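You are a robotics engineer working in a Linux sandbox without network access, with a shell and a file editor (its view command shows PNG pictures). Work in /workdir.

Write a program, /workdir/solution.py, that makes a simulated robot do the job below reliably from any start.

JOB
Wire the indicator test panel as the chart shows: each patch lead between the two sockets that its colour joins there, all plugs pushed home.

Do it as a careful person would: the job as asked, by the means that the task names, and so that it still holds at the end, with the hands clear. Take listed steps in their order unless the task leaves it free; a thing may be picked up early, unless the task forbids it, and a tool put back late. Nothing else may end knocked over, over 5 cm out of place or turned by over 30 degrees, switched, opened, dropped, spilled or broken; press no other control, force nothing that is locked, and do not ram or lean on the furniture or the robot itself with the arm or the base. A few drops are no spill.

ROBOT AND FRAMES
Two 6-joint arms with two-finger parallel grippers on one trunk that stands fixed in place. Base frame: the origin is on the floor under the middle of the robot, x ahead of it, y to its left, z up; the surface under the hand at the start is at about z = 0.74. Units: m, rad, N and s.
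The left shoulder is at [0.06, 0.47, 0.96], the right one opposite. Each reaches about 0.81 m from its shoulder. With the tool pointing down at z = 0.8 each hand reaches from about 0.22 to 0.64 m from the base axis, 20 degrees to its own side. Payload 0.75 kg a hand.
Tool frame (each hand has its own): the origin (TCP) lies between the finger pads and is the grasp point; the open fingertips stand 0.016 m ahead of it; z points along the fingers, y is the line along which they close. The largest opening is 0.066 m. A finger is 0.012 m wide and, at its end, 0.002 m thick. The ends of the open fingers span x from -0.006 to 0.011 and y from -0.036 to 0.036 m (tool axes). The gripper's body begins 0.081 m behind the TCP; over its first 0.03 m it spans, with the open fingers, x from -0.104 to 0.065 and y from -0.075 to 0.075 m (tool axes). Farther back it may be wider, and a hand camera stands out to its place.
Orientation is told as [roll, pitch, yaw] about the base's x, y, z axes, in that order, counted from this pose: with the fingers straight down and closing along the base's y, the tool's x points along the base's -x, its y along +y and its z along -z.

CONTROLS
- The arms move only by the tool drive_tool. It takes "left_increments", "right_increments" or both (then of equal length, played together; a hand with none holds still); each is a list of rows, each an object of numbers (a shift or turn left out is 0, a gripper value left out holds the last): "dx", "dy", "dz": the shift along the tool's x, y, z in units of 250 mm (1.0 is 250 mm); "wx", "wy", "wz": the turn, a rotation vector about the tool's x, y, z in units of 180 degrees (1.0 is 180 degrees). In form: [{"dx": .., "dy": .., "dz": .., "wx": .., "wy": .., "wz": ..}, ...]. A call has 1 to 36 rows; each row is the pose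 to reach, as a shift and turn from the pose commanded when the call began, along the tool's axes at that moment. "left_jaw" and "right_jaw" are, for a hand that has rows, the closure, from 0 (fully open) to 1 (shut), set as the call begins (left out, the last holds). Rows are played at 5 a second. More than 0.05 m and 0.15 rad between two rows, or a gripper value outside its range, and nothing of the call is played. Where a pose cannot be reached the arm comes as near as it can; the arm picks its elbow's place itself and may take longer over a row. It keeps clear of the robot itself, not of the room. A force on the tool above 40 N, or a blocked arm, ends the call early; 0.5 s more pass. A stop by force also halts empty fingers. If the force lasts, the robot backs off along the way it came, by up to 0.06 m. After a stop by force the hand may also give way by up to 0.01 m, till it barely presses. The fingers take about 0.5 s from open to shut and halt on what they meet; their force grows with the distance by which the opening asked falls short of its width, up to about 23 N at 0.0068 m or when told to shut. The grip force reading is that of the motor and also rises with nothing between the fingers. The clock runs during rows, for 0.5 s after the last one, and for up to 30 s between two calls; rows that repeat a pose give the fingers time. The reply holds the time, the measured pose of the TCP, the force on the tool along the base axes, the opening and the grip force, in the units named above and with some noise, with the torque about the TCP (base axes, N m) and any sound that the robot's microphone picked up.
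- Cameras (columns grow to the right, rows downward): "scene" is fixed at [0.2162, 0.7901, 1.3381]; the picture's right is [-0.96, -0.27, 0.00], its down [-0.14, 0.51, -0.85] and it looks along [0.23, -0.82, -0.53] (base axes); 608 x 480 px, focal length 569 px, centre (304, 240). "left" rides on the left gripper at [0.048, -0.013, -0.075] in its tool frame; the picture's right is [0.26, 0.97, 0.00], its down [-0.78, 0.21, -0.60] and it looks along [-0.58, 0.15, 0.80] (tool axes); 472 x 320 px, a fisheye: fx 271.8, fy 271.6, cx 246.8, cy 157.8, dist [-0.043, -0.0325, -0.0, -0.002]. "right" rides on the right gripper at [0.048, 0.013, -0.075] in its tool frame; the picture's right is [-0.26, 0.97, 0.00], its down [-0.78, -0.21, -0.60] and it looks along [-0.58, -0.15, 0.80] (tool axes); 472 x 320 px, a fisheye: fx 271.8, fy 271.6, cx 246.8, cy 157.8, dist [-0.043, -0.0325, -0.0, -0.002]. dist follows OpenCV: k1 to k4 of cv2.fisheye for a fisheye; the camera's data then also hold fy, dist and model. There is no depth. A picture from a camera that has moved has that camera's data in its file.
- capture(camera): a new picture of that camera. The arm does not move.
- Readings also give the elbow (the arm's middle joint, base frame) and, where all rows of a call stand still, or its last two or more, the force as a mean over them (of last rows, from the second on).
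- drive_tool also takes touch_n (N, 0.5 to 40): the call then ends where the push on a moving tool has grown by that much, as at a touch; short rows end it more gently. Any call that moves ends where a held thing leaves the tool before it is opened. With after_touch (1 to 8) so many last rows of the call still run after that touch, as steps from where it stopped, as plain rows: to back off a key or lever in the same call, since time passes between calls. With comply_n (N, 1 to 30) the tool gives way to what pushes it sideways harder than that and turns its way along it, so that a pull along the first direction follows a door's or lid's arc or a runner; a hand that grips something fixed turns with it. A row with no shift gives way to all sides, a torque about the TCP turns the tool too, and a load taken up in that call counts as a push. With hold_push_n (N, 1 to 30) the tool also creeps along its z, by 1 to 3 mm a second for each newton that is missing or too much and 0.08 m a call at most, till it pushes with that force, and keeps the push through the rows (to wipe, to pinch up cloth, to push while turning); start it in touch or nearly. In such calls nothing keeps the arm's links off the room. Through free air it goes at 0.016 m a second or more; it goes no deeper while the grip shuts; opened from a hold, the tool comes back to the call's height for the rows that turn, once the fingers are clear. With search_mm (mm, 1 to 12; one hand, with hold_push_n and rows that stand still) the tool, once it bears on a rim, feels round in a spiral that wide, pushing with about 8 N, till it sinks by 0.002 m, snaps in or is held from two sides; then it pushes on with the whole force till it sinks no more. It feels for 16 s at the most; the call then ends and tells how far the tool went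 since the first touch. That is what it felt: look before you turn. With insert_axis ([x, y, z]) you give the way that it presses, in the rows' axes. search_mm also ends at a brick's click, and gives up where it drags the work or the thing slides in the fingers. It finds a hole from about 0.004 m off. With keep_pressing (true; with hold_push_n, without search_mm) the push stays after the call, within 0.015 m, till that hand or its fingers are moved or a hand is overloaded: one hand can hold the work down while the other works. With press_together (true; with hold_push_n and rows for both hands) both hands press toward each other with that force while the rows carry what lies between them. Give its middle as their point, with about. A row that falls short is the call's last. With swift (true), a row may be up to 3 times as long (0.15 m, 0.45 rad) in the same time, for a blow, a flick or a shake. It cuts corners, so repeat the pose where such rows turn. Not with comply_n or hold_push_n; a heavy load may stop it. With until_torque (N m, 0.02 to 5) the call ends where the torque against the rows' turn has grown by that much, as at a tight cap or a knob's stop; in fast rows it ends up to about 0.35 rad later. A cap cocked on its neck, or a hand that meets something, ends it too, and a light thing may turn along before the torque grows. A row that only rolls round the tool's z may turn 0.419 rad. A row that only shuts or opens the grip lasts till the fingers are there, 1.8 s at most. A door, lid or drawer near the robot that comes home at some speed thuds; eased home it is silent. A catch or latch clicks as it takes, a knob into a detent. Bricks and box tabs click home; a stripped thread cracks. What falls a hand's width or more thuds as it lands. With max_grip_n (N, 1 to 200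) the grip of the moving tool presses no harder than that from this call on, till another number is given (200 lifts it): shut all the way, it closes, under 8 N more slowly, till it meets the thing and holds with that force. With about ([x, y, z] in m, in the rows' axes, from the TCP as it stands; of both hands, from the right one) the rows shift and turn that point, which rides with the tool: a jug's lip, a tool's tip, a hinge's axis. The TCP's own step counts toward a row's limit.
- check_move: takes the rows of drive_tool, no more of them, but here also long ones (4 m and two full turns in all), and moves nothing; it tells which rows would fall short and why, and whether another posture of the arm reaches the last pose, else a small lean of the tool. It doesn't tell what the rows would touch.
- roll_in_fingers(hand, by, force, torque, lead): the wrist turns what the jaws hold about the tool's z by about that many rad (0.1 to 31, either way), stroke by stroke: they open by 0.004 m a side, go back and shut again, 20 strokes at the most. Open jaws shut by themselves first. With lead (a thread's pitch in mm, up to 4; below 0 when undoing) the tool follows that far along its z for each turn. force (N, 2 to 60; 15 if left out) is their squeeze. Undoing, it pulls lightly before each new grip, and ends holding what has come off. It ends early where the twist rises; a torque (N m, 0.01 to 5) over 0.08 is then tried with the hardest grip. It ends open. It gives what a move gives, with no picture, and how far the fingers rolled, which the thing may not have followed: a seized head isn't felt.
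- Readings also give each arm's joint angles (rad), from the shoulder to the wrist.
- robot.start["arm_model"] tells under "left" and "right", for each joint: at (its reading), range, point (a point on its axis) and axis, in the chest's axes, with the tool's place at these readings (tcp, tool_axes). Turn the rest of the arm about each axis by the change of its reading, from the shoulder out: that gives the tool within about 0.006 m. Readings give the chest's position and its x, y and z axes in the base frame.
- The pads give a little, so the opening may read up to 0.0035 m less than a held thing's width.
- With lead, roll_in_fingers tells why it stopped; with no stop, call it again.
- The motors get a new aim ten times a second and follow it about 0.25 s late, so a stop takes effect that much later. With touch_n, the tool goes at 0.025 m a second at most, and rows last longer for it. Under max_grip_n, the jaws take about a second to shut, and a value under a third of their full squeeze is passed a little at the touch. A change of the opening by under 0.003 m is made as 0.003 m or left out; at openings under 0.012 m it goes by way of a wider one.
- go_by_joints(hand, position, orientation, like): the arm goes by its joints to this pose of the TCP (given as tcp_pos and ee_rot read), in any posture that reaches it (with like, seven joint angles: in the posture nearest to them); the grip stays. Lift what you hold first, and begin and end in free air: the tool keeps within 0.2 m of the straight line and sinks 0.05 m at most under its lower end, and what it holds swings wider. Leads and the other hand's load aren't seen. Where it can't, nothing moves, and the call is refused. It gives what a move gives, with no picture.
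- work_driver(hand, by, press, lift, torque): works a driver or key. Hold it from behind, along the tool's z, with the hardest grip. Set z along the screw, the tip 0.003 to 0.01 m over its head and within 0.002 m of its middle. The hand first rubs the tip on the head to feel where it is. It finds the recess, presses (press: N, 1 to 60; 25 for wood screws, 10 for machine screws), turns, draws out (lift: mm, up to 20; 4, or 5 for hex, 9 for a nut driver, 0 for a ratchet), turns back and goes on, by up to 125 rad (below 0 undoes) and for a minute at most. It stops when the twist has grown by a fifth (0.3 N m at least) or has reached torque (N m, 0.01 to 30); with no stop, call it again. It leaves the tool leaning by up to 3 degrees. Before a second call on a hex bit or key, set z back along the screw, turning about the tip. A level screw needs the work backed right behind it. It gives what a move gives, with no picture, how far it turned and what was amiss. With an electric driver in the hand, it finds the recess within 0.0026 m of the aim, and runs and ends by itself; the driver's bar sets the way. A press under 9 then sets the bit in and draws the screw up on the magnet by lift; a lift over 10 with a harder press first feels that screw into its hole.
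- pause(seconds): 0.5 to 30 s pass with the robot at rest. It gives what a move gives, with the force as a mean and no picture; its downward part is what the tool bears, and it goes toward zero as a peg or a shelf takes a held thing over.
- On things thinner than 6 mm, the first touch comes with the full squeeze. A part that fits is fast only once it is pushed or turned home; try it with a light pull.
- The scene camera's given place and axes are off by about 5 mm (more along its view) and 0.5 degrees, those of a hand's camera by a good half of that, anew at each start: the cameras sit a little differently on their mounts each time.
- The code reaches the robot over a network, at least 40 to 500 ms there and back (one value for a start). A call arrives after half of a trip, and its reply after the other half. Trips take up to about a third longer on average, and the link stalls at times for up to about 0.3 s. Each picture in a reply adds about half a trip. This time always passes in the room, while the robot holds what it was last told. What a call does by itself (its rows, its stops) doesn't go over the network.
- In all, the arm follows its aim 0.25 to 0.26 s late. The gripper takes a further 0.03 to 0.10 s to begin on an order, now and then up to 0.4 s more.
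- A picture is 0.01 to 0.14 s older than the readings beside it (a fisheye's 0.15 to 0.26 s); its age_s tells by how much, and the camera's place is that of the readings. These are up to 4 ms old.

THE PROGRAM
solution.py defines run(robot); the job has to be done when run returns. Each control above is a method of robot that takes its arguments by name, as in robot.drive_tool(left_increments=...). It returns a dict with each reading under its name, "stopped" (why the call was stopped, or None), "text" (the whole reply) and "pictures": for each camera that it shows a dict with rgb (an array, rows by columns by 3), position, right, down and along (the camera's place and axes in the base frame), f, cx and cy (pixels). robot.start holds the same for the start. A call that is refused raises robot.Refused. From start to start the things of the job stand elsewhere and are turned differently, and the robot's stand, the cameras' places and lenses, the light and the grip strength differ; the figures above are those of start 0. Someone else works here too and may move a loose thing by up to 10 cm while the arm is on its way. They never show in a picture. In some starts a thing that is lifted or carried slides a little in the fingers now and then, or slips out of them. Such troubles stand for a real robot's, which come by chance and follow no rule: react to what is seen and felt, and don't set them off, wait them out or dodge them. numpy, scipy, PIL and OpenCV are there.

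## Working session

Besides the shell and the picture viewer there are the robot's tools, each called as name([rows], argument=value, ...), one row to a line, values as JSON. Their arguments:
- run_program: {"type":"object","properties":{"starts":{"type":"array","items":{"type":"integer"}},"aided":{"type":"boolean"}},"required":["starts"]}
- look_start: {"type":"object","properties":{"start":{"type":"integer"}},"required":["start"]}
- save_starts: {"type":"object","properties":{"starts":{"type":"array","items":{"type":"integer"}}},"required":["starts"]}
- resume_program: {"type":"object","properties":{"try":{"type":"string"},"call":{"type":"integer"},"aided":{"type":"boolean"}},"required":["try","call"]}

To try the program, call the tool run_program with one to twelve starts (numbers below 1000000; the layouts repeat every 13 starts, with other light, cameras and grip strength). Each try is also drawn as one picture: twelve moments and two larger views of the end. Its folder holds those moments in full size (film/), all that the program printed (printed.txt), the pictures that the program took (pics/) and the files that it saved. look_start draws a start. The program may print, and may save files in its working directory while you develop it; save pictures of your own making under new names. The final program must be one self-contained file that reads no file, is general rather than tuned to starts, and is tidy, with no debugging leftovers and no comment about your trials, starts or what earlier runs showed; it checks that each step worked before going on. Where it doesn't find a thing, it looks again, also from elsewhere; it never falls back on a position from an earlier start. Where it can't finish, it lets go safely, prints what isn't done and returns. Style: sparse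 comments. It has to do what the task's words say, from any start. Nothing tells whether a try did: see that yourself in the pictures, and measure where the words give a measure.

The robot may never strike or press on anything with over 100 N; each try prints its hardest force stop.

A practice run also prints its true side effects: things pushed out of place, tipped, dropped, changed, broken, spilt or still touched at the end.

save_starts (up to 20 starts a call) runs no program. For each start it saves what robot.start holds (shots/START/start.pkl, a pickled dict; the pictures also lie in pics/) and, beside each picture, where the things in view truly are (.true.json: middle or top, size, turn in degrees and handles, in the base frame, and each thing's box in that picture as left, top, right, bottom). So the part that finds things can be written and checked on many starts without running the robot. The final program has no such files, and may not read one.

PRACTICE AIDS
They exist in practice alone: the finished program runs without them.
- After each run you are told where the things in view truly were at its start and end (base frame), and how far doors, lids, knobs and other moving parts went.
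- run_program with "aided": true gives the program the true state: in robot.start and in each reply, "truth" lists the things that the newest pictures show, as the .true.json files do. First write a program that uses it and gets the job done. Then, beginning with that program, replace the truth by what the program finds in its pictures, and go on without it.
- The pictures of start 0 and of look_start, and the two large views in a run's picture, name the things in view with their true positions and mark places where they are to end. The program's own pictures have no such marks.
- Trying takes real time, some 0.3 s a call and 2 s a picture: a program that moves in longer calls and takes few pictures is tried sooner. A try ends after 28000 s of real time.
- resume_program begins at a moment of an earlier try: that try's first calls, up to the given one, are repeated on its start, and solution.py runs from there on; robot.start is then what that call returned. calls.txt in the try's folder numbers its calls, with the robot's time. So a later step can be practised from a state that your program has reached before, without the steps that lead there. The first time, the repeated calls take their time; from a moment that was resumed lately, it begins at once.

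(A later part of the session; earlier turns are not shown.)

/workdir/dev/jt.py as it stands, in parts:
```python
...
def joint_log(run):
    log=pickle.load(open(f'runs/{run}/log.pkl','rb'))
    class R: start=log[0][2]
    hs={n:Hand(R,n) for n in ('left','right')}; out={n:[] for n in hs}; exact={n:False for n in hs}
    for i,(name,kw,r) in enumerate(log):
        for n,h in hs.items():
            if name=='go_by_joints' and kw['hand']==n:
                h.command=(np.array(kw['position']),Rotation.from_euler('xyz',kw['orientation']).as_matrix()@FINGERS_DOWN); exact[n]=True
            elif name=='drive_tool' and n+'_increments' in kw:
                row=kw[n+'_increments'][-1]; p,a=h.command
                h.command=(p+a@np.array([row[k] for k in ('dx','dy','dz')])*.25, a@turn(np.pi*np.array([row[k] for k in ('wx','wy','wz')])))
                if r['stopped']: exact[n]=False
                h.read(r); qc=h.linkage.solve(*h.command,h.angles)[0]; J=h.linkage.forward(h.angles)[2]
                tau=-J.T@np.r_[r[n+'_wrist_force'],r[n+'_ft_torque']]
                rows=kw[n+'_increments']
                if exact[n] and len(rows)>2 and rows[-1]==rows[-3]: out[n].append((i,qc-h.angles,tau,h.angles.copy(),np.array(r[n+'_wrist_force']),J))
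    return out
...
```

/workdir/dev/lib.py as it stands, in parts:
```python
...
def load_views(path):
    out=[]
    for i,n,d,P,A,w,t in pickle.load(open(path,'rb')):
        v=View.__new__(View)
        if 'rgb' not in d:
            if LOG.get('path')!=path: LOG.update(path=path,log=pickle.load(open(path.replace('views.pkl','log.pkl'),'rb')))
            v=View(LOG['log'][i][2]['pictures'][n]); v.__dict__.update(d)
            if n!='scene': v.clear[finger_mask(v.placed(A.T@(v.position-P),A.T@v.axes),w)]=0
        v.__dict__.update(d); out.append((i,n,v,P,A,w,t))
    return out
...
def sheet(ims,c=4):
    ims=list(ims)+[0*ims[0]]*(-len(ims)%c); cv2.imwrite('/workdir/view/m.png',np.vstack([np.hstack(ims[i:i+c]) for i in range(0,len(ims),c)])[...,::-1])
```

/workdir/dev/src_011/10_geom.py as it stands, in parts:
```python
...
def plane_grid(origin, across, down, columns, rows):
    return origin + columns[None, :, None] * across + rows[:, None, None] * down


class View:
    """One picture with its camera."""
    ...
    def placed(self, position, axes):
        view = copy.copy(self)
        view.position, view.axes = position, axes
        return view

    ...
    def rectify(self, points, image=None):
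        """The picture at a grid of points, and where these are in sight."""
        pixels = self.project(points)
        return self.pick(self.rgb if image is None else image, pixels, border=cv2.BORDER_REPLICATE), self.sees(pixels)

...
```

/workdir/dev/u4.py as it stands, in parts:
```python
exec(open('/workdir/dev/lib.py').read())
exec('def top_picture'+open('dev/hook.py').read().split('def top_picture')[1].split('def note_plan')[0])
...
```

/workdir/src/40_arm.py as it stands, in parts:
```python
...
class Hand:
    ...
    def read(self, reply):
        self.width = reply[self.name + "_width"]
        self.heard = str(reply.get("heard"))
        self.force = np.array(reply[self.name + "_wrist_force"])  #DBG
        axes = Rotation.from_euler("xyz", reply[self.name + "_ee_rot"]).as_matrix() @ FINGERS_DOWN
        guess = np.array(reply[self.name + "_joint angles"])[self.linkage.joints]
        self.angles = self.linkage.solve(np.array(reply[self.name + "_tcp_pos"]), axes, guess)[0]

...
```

View /workdir/runs/013_start30/maps.png

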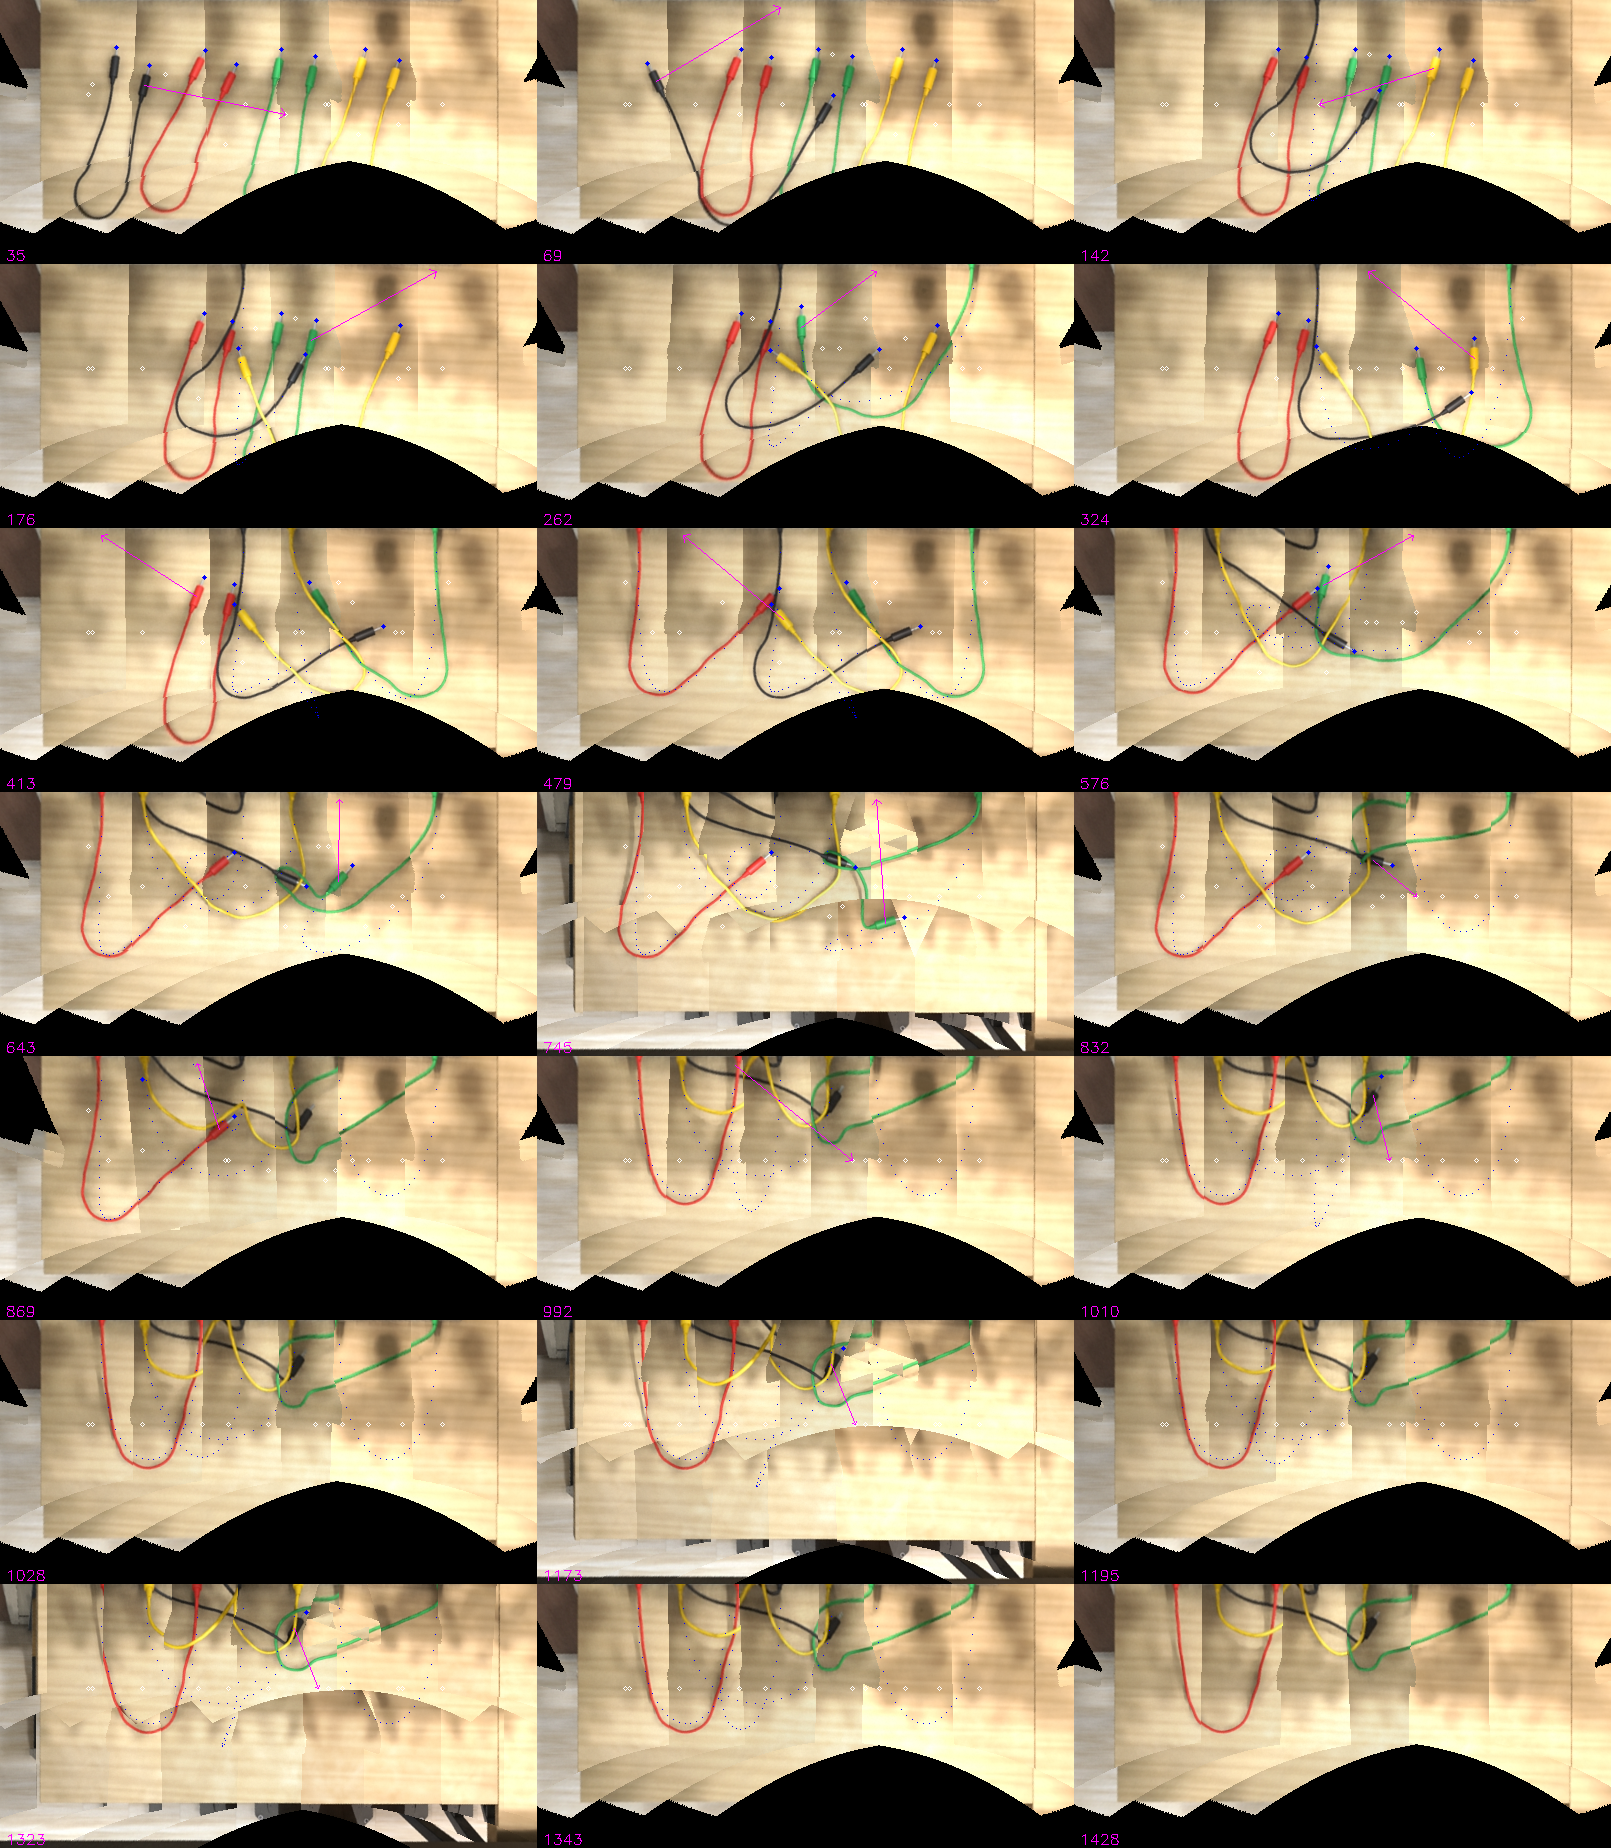

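```bash
cd /workdir; grep -E "PLAN|MOVE|MISHAP|STOPPED|socket|END" runs/013_start30/dbg.txt | cut -c1-170
```

```text
[35] PLAN 28.8551 b[-13  19]>[-17  -3] b[-10  23]>3 .[-17  -3]>6 r[-11  11]>0 r[-13   6]>2 g[-12  -6]>7 y[-11 -14]>[-16   3] g[-11  -1]>5 y[-12 -19]>4 .[-16   3]>1
[35] MOVE left black [-131.8  186.5] > None [-175.  -25.] tilt/lean [10. -0. -0.] 0.013 False
[69] PLAN 26.441 b[-13  22]>3 b[-17  -3]>6 r[-11  11]>0 r[-12   6]>2 g[-12  -6]>7 y[-11 -14]>[-16   3] g[-11  -1]>5 y[-12 -19]>4 .[-16   3]>1
[69] MOVE left black [-125.4  223.8] > 3 [-14.5  38.5] tilt/lean [20. -0. -0.] 0.013 False
[106]   socket 3 gap 4.6588 [0. 0.] [ 0.  -0.2] 0.69 38 TRUE [-13.1  45.9  40. ] 0 90
[119]   socket 3 gap 0.5829 [-0.1  0. ] [-0.1 -0.2] 0.58 32 TRUE [-9.1 45.9 40. ] 0 89
[125]   socket 3 gap 0.4263 [0. 0.] [-0.1 -0.1] 0.67 37 TRUE [-9.1 45.9 40. ] 0 89
[142] PLAN 23.3273 y[-11 -14]>[-16   3] g[-12  -6]>7 g[-11  -1]>5 r[-11  11]>0 b[-17  -4]>6 r[-12   6]>2 y[-12 -19]>4 .[-16   3]>1
[142] MOVE left yellow [-106.5 -136.4] > None [-160.   35.] tilt/lean [25. -0. -0.] 0.013 False
[176] PLAN 20.0918 g[-12  -6]>7 g[-11  -1]>5 y[-12 -19]>4 y[-16   4]>1 r[-11  11]>0 b[-17  -4]>6 r[-12   6]>2
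[176] MOVE right green [-118.5  -64.3] > 7 [ -14.5 -251.5] tilt/lean [20. 16.  0.] 0.013 False
[215]   socket 7 gap 5.111 [0.3 0.4] [0.1 1.3] 1.0 55 TRUE [ -14.1 -243.1   40. ] 0 90
[224] STOPPED stopped in row 7 (right hand): the held thing left the tool; the commanded pose is now the measured one
[224] MISHAP the right arm stopped: stopped in row 7 (right hand): the held thing left the tool; the commanded pose is now the measured one
[231]   socket 7 gap 3.9784 [0.1 0.2] [0.4 1.1] 1.0 55 TRUE [ -13.1 -244.1   40. ] 0 90
[245]   socket 7 gap 0.3027 [0.1 0.2] [-0.   0.6] 0.98 54 TRUE [ -10.1 -243.1   40. ] 0 90
[262] PLAN 17.7 g[-10   1]>5 b[-15  -9]>6 r[-11  11]>0 r[-12   6]>2 y[-12 -19]>4 y[-15   3]>1
[262] MOVE left green [-97.8   6.5] > 5 [ -14.5 -106.5] tilt/lean [ 20.  -0. -20.] 0.013 False
[295] STOPPED stopped in row 3 (left hand): the force on the tool passed its limit at 40 N (the readings are from after the stop); the commanded pose is now the measured 
[295] MISHAP the left arm stopped: stopped in row 3 (left hand): the force on the tool passed its limit at 40 N (the readings are from after the stop); the commanded pose
[307]   socket 5 gap 1.0277 [0. 0.] [-0. -0.] 0.04 2 TRUE [ -10.1 -243.1   40. ] 0 90
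[324] PLAN 17.2179 y[-15 -20]>4 y[-15   2]>1 r[-11  11]>0 b[-21 -17]>6 r[-12   6]>2 g[-16 -12]>5
[324] MOVE left yellow [-145.5 -196.9] > 4 [-14.5 -38.5] tilt/lean [ 25. -16.  -0.] 0.013 False
[364]   socket 4 gap 4.6199 [-0.1  0.1] [0.5 0.8] 0.96 53 TRUE [-14.1 -31.1  40. ] 1 90
[372] STOPPED stopped in row 1 (left hand): the held thing left the tool; the commanded pose is now the measured one
[372] MISHAP the left arm stopped: stopped in row 1 (left hand): the held thing left the tool; the commanded pose is now the measured one
[379]   socket 4 gap 4.5344 [-0.  0.] [0.5 0.6] 0.95 52 TRUE [-13.1 -31.1  40. ] 1 90
[394] STOPPED stopped in row 3 (left hand): the force on the tool passed its limit at 40 N (the readings are from after the stop); the commanded pose is now the measured 
[413] PLAN 13.8393 r[-11  11]>0 b[-16 -14]>6 r[-12   6]>2 y[-14   3]>1 g[-11  -8]>5
[413] MOVE left red [-106.4  108.2] > 0 [-14.5 251.5] tilt/lean [15. -0. -0.] 0.013 False
[450]   socket 0 gap 5.2794 [-0.2  0.3] [-0.  1.] 1.0 55 TRUE [-14.1 258.9  39. ] 0 91
[463]   socket 0 gap -0.6462 [-0.2  0.3] [-0.2  1.2] 0.96 53 TRUE [ -9.1 258.9  40. ] 0 90
[479] PLAN 10.778 y[-14   3]>1 b[-16 -14]>6 r[-12   6]>2 g[-11  -8]>5
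[479] MOVE left yellow [-141.2   33. ] > 1 [-14.5 183.5] tilt/lean [20. -0. -0.] 0.017 False
[519]   socket 1 gap 4.6989 [-0.1  0.1] [-0.1  0.7] 0.85 47 TRUE [-13.1 190.9  40. ] 0 90
[536] STOPPED stopped in row 5 (left hand): the force on the tool passed its limit at 40 N (the readings are from after the stop); the commanded pose is now the measured 
[536] MISHAP the left arm stopped: stopped in row 5 (left hand): the force on the tool passed its limit at 40 N (the readings are from after the stop); the commanded pose
[543]   socket 1 gap 2.5755 [-0.4 -0. ] [0.7 0.4] 0.87 48 TRUE [-12.1 190.9  40. ] 1 90
[557] STOPPED stopped in row 16 (left hand): the force on the tool passed its limit at 47 N (the readings are from after the stop); the commanded pose is now the measured
[576] PLAN 11.0553 g[-9  3]>5 r[-11   6]>2 b[-17   1]>[-14  -9] .[-14  -9]>6
[576] MOVE left green [-90.   28.7] > 5 [ -14.5 -106.5] tilt/lean [ 20.  -0. -20.] 0.013 False
[614] STOPPED stopped in row 3 (left hand): the force on the tool passed its limit at 40 N (the readings are from after the stop); the commanded pose is now the measured 
[614] MISHAP the left arm stopped: stopped in row 3 (left hand): the force on the tool passed its limit at 40 N (the readings are from after the stop); the commanded pose
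[626]   socket 5 gap 0.1465 [0. 0.] [-0.1 -0. ] 0.02 1 TRUE [-133.1  -99.1    7. ] -43 86
[643] PLAN 13.3312 g[-14 -10]>5 b[-13  -3]>[-20  -3] .[-20  -3]>6 r[-11   7]>2
[643] MOVE left green [-136.9 -104.9] > 5 [ -14.5 -106.5] tilt/lean [ 20.  -0. -20.] 0.013 False
[680] STOPPED stopped in row 3 (left hand): the force on the tool passed its limit at 40 N (the readings are from after the stop); the commanded pose is now the measured 
[680] MISHAP the left arm stopped: stopped in row 3 (left hand): the force on the tool passed its limit at 40 N (the readings are from after the stop); the commanded pose
[692]   socket 5 gap 1.3378 [0. 0.] [-0.1 -0. ] 0.02 1 TRUE [ -10.1 -243.1   40. ] -1 90
[745] PLAN 11.1927 g[-20 -12]>5 r[-11   7]>2 b[-11  -5]>[-17  -6] .[-17  -6]>6
[745] MOVE left green [-199.8 -119.4] > 5 [ -14.5 -106.5] tilt/lean [ 20.  -0. -20.] 0.013 False
[784]   socket 5 gap 5.5297 [-0.1  0.3] [0.6 1. ] 1.0 55 TRUE [-15.1 -99.1  40. ] 1 90
[795] STOPPED stopped in row 12 (left hand): the held thing left the tool; the commanded pose is now the measured one
[795] MISHAP the left arm stopped: stopped in row 12 (left hand): the held thing left the tool; the commanded pose is now the measured one
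[802]   socket 5 gap 1.4963 [0.2 0.1] [-0.5  1.1] 1.0 55 TRUE [-11.1 -98.1  40. ] 0 90
[815]   socket 5 gap -0.1103 [0.  0.3] [-1.   1.6] 0.96 53 TRUE [ -9.1 -98.1  40. ] 0 90
[832] PLAN 11.3465 b[-11  -5]>[-16 -11] .[-16 -11]>6 r[-11   7]>2
[832] MOVE left black [-105.3  -46. ] > None [-160. -110.] tilt/lean [20. -0. -0.] 0.009 False
[847] STOPPED stopped in row 3 (left hand): the arm was blocked; the commanded pose is now the measured one
[847] MISHAP the left arm stopped: stopped in row 3 (left hand): the arm was blocked; the commanded pose is now the measured one
[869] PLAN 112.8069 r[-11   7]>2
[869] MOVE left red [-114.    74.4] > 2 [-14.5 106.5] tilt/lean [15. -0. -0.] 0.009 False
[933]   socket 2 gap 5.4217 [-0.2  0.4] [0.1 0.7] 0.95 52 TRUE [-14.1 113.9  40. ] 0 90
[949] STOPPED stopped in row 5 (left hand): the force on the tool passed its limit at 40 N (the readings are from after the stop); the commanded pose is now the measured 
[949] MISHAP the left arm stopped: stopped in row 5 (left hand): the force on the tool passed its limit at 40 N (the readings are from after the stop); the commanded pose
[956]   socket 2 gap 2.9901 [-0.2  0. ] [-0.1  0.4] 0.91 50 TRUE [-11.1 114.9  40. ] 0 91
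[973] STOPPED stopped in row 5 (left hand): the force on the tool passed its limit at 40 N (the readings are from after the stop); the commanded pose is now the measured 
[992] PLAN 26.6783 b[-2 11]>[-16  -7] .[-16  -7]>6
[992] MOVE left black [-18.1 105.8] > None [-160.  -70.] tilt/lean [20. -0. -0.] 0.009 False
[994] MISHAP the black plug isn't where it was seen
[1010] PLAN 13.366 b[-6 -5]>[-16  -7] .[-16  -7]>6
[1010] MOVE left black [-62.6 -45.6] > None [-160.  -70.] tilt/lean [20. -0. -0.] 0.021 False
[1012] MISHAP the black plug isn't where it was seen
[1028] PLAN 100 
[1032]   socket 0 gap -0.1758 [-0.1  0.2] [-0.2  1.1] 0.98 54 TRUE [ -9.1 258.9  40. ] 0 90
[1037]   socket 1 gap 11.386 [-0.7 -0. ] [2.3 1.1] 0.87 48 TRUE [-20.1 189.9  39. ] 3 92
[1051] STOPPED stopped in row 15 (left hand): the force on the tool passed its limit at 40 N (the readings are from after the stop); the commanded pose is now the measure
[1058]   socket 2 gap 3.027 [-0.1  0.1] [-0.3  0.4] 0.91 50 TRUE [-11.1 114.9  40. ] 0 91
[1075] STOPPED stopped in row 8 (left hand): the force on the tool passed its limit at 40 N (the readings are from after the stop); the commanded pose is now the measured
[1082]   socket 3 gap 0.4492 [0.2 0. ] [-1.3 -0.1] 0.65 36 TRUE [-9.1 46.9 40. ] -1 90
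[1087]   socket 4 gap 2.3941 [0.1 0.1] [-0.1  0.9] 1.0 55 TRUE [-11.1 -31.1  40. ] 0 90
[1103]   socket 4 gap 0.2721 [-0.1 -0. ] [0.  0.6] 0.87 48 TRUE [ -9.1 -31.1  40. ] 0 90
[1108]   socket 5 gap -0.0852 [0.1 0.2] [-0.7  1.1] 1.0 55 TRUE [ -9.1 -98.1  40. ] 0 90
[1115]   socket 6 gap 5.3682 [-0.1  0. ] [ 0.4 -0.1] 0.18 10 TRUE [-66.1 -33.1   8. ] -95 81
[1120]   socket 7 gap 0.7327 [0.3 0.2] [-0.2  1.4] 1.0 55 TRUE [ -10.1 -243.1   40. ] 0 90
[1173] PLAN 8.9088 b[-7 -4]>[-16  -8] .[-16  -8]>6
[1173] MOVE left black [-70.4 -38.4] > None [-160.  -75.] tilt/lean [20. -0. -0.] 0.009 False
[1179] MISHAP the black plug isn't where it was seen
[1195] PLAN 100 
[1199]   socket 0 gap -0.4751 [-0.1  0.2] [-0.2  1.1] 1.0 55 TRUE [ -9.1 258.9  40. ] 0 90
[1204]   socket 1 gap 3.618 [-0.3  0.1] [0.4 0.7] 0.93 51 TRUE [-13.1 190.9  40. ] 1 90
[1219] STOPPED stopped in row 9 (left hand): the force on the tool passed its limit at 40 N (the readings are from after the stop); the commanded pose is now the measured
[1226]   socket 2 gap 3.076 [-0.2  0.1] [0.3 0.4] 0.91 50 TRUE [-11.1 113.9  40. ] 0 91
[1241] STOPPED stopped in row 12 (left hand): the force on the tool passed its limit at 40 N (the readings are from after the stop); the commanded pose is now the measure
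[1248]   socket 3 gap 0.669 [0.2 0. ] [-1.2 -0.2] 0.65 36 TRUE [-9.1 46.9 40. ] -1 90
[1253]   socket 4 gap 0.4402 [0.1 0. ] [-0.1  0.3] 0.85 47 TRUE [ -9.1 -31.1  40. ] 0 90
[1258]   socket 5 gap -0.2347 [0.1 0.1] [-0.7  1. ] 1.0 55 TRUE [ -9.1 -98.1  40. ] 0 90
[1265]   socket 6 gap -2.8744 [-0.2  0.1] [ 0.3 -0. ] 0.25 14 TRUE [-66.1 -33.1   8. ] -94 81
[1270]   socket 7 gap 0.7537 [0.2 0.2] [-0.   1.3] 1.0 55 TRUE [ -10.1 -243.1   40. ] 0 90
[1323] PLAN 10.0744 b[-7 -4]>[-16  -8] .[-16  -8]>6
[1323] MOVE left black [-70.7 -38.5] > None [-160.  -75.] tilt/lean [20. -0. -0.] 0.013 False
[1327] MISHAP the black plug isn't where it was seen
[1343] PLAN 100 
[1347]   socket 0 gap -0.4072 [-0.2  0.2] [-0.3  1.2] 0.98 54 TRUE [ -9.1 258.9  40. ] 0 90
[1352]   socket 1 gap 2.9227 [-0.2  0.1] [0.7 0.6] 0.93 51 TRUE [-12.1 190.9  40. ] 1 90
[1368] STOPPED stopped in row 5 (left hand): the force on the tool passed its limit at 40 N (the readings are from after the stop); the commanded pose is now the measured
[1375]   socket 2 gap 2.9461 [-0.1  0.1] [-0.  1.] 1.0 55 TRUE [-11.1 114.9  39. ] 0 92
[1382] STOPPED stopped in row 3 (left hand): the held thing left the tool; the commanded pose is now the measured one
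[1389]   socket 3 gap 0.5748 [0.2 0. ] [-1.4 -0.1] 0.65 36 TRUE [-9.1 46.9 40. ] -1 90
[1394]   socket 4 gap 0.1061 [0.  0.1] [-0.2  0.6] 0.93 51 TRUE [ -9.1 -30.1  40. ] 0 90
[1399]   socket 5 gap -0.236 [0.  0.2] [-0.8  1.2] 1.0 55 TRUE [ -9.1 -98.1  40. ] 0 90
[1406]   socket 6 gap -2.7572 [0.  0.1] [-0.1  0. ] 0.22 12 TRUE [-66.1 -33.1   8. ] -95 80
[1411]   socket 7 gap 0.7482 [0.2 0.2] [-0.2  1.3] 1.0 55 TRUE [ -10.1 -243.1   40. ] 0 90
[1414] END [1, 2, 6] {0: np.float64(-0.4), 1: np.float64(2.9), 2: np.float64(2.9), 3: np.float64(0.6), 4: np.float64(0.1), 5: np.float64(-0.2), 7: np.float64(0.7)}
```

View /workdir/runs/013_start31/maps.png

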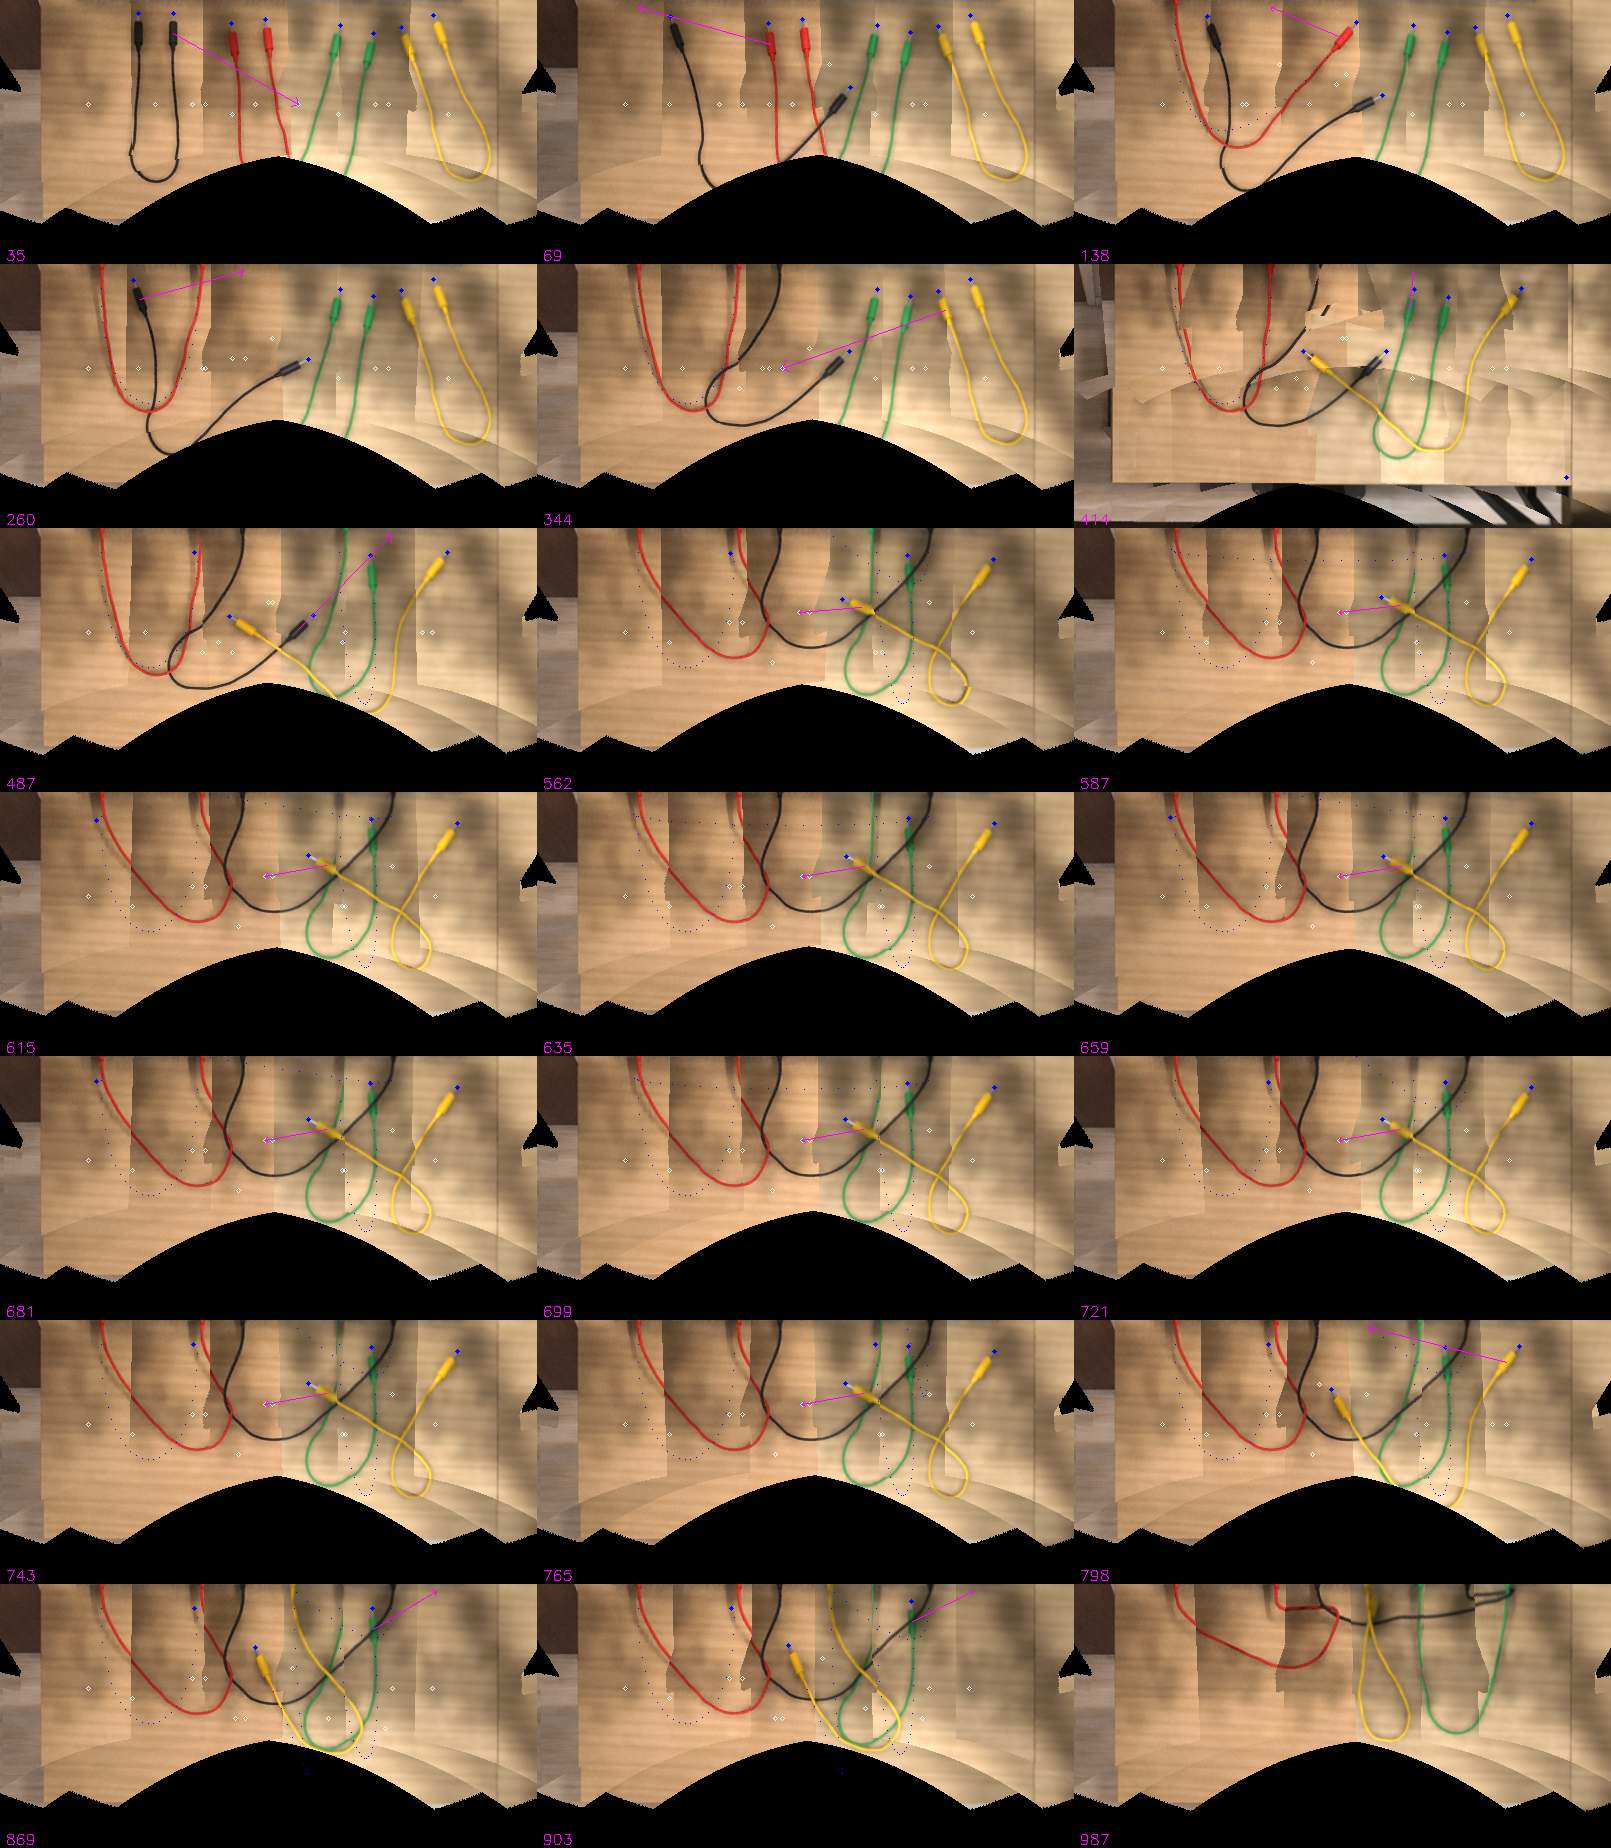

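View /workdir/runs/013_start34/maps.png

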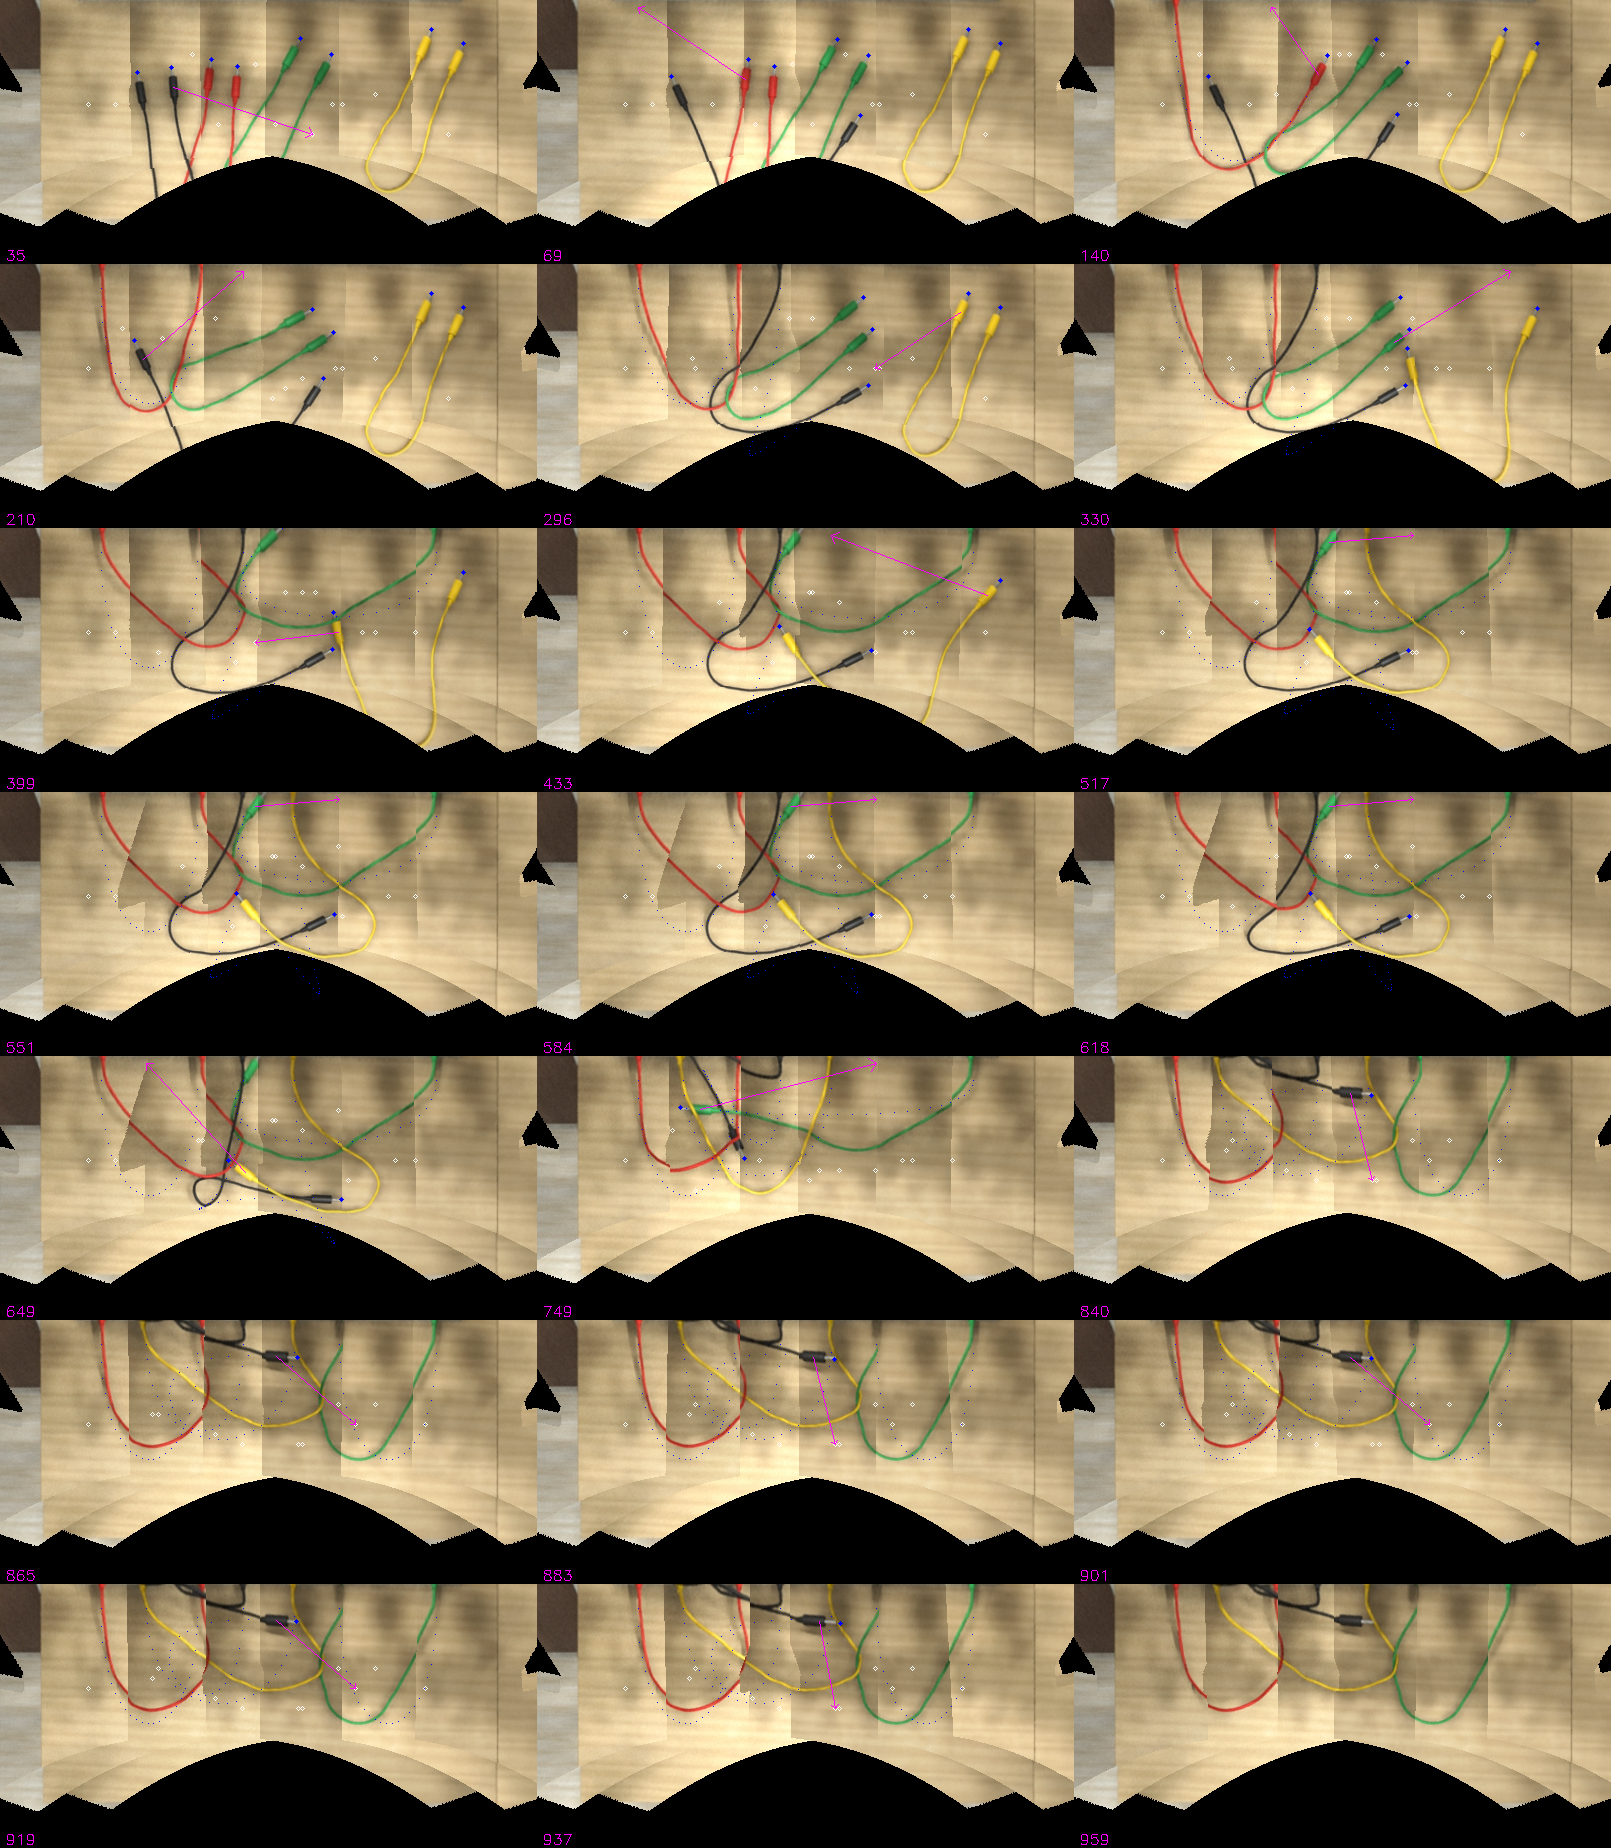

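```bash
cd /workdir; cat > dev/v1.py <<'E'
exec(open('/workdir/dev/lib.py').read())
ims=[]
for run in ['013_start%d'%s for s in range(26,38)]:
    log=pickle.load(open(f'runs/{run}/log.pkl','rb'))
    pic=[l[2]['pictures']['scene'] for l in log[1:8] if l[0]=='capture' and l[1]['camera']=='scene'][0]
    org=[l for l in open(f'runs/{run}/dbg.txt') if 'origin' in l][0]
    o=np.array([float(x) for x in org.split('[')[2].split(']')[0].split()])/1000
    v=View(pic); v=v.placed(v.position-o,v.axes)
    g=plane_grid(0.002*Z,-Y,-X,np.arange(-0.36,0.36,0.0014),np.arange(0.0,0.37,0.0014))
    im=np.ascontiguousarray(v.rectify(g)[0]); cv2.putText(im,'%s L%d o %.0f %.0f'%(run[-2:],int(run[-2:])%13,o[0]*1000,o[1]*1000),(5,15),0,0.5,(255,0,255)); ims.append(im)
    if run[-2:]=='37': cv2.imwrite('view/c37.png',pic['rgb'][...,::-1])
sheet(ims,3)
E
python3 dev/v1.py
```

```text
(no output)
```

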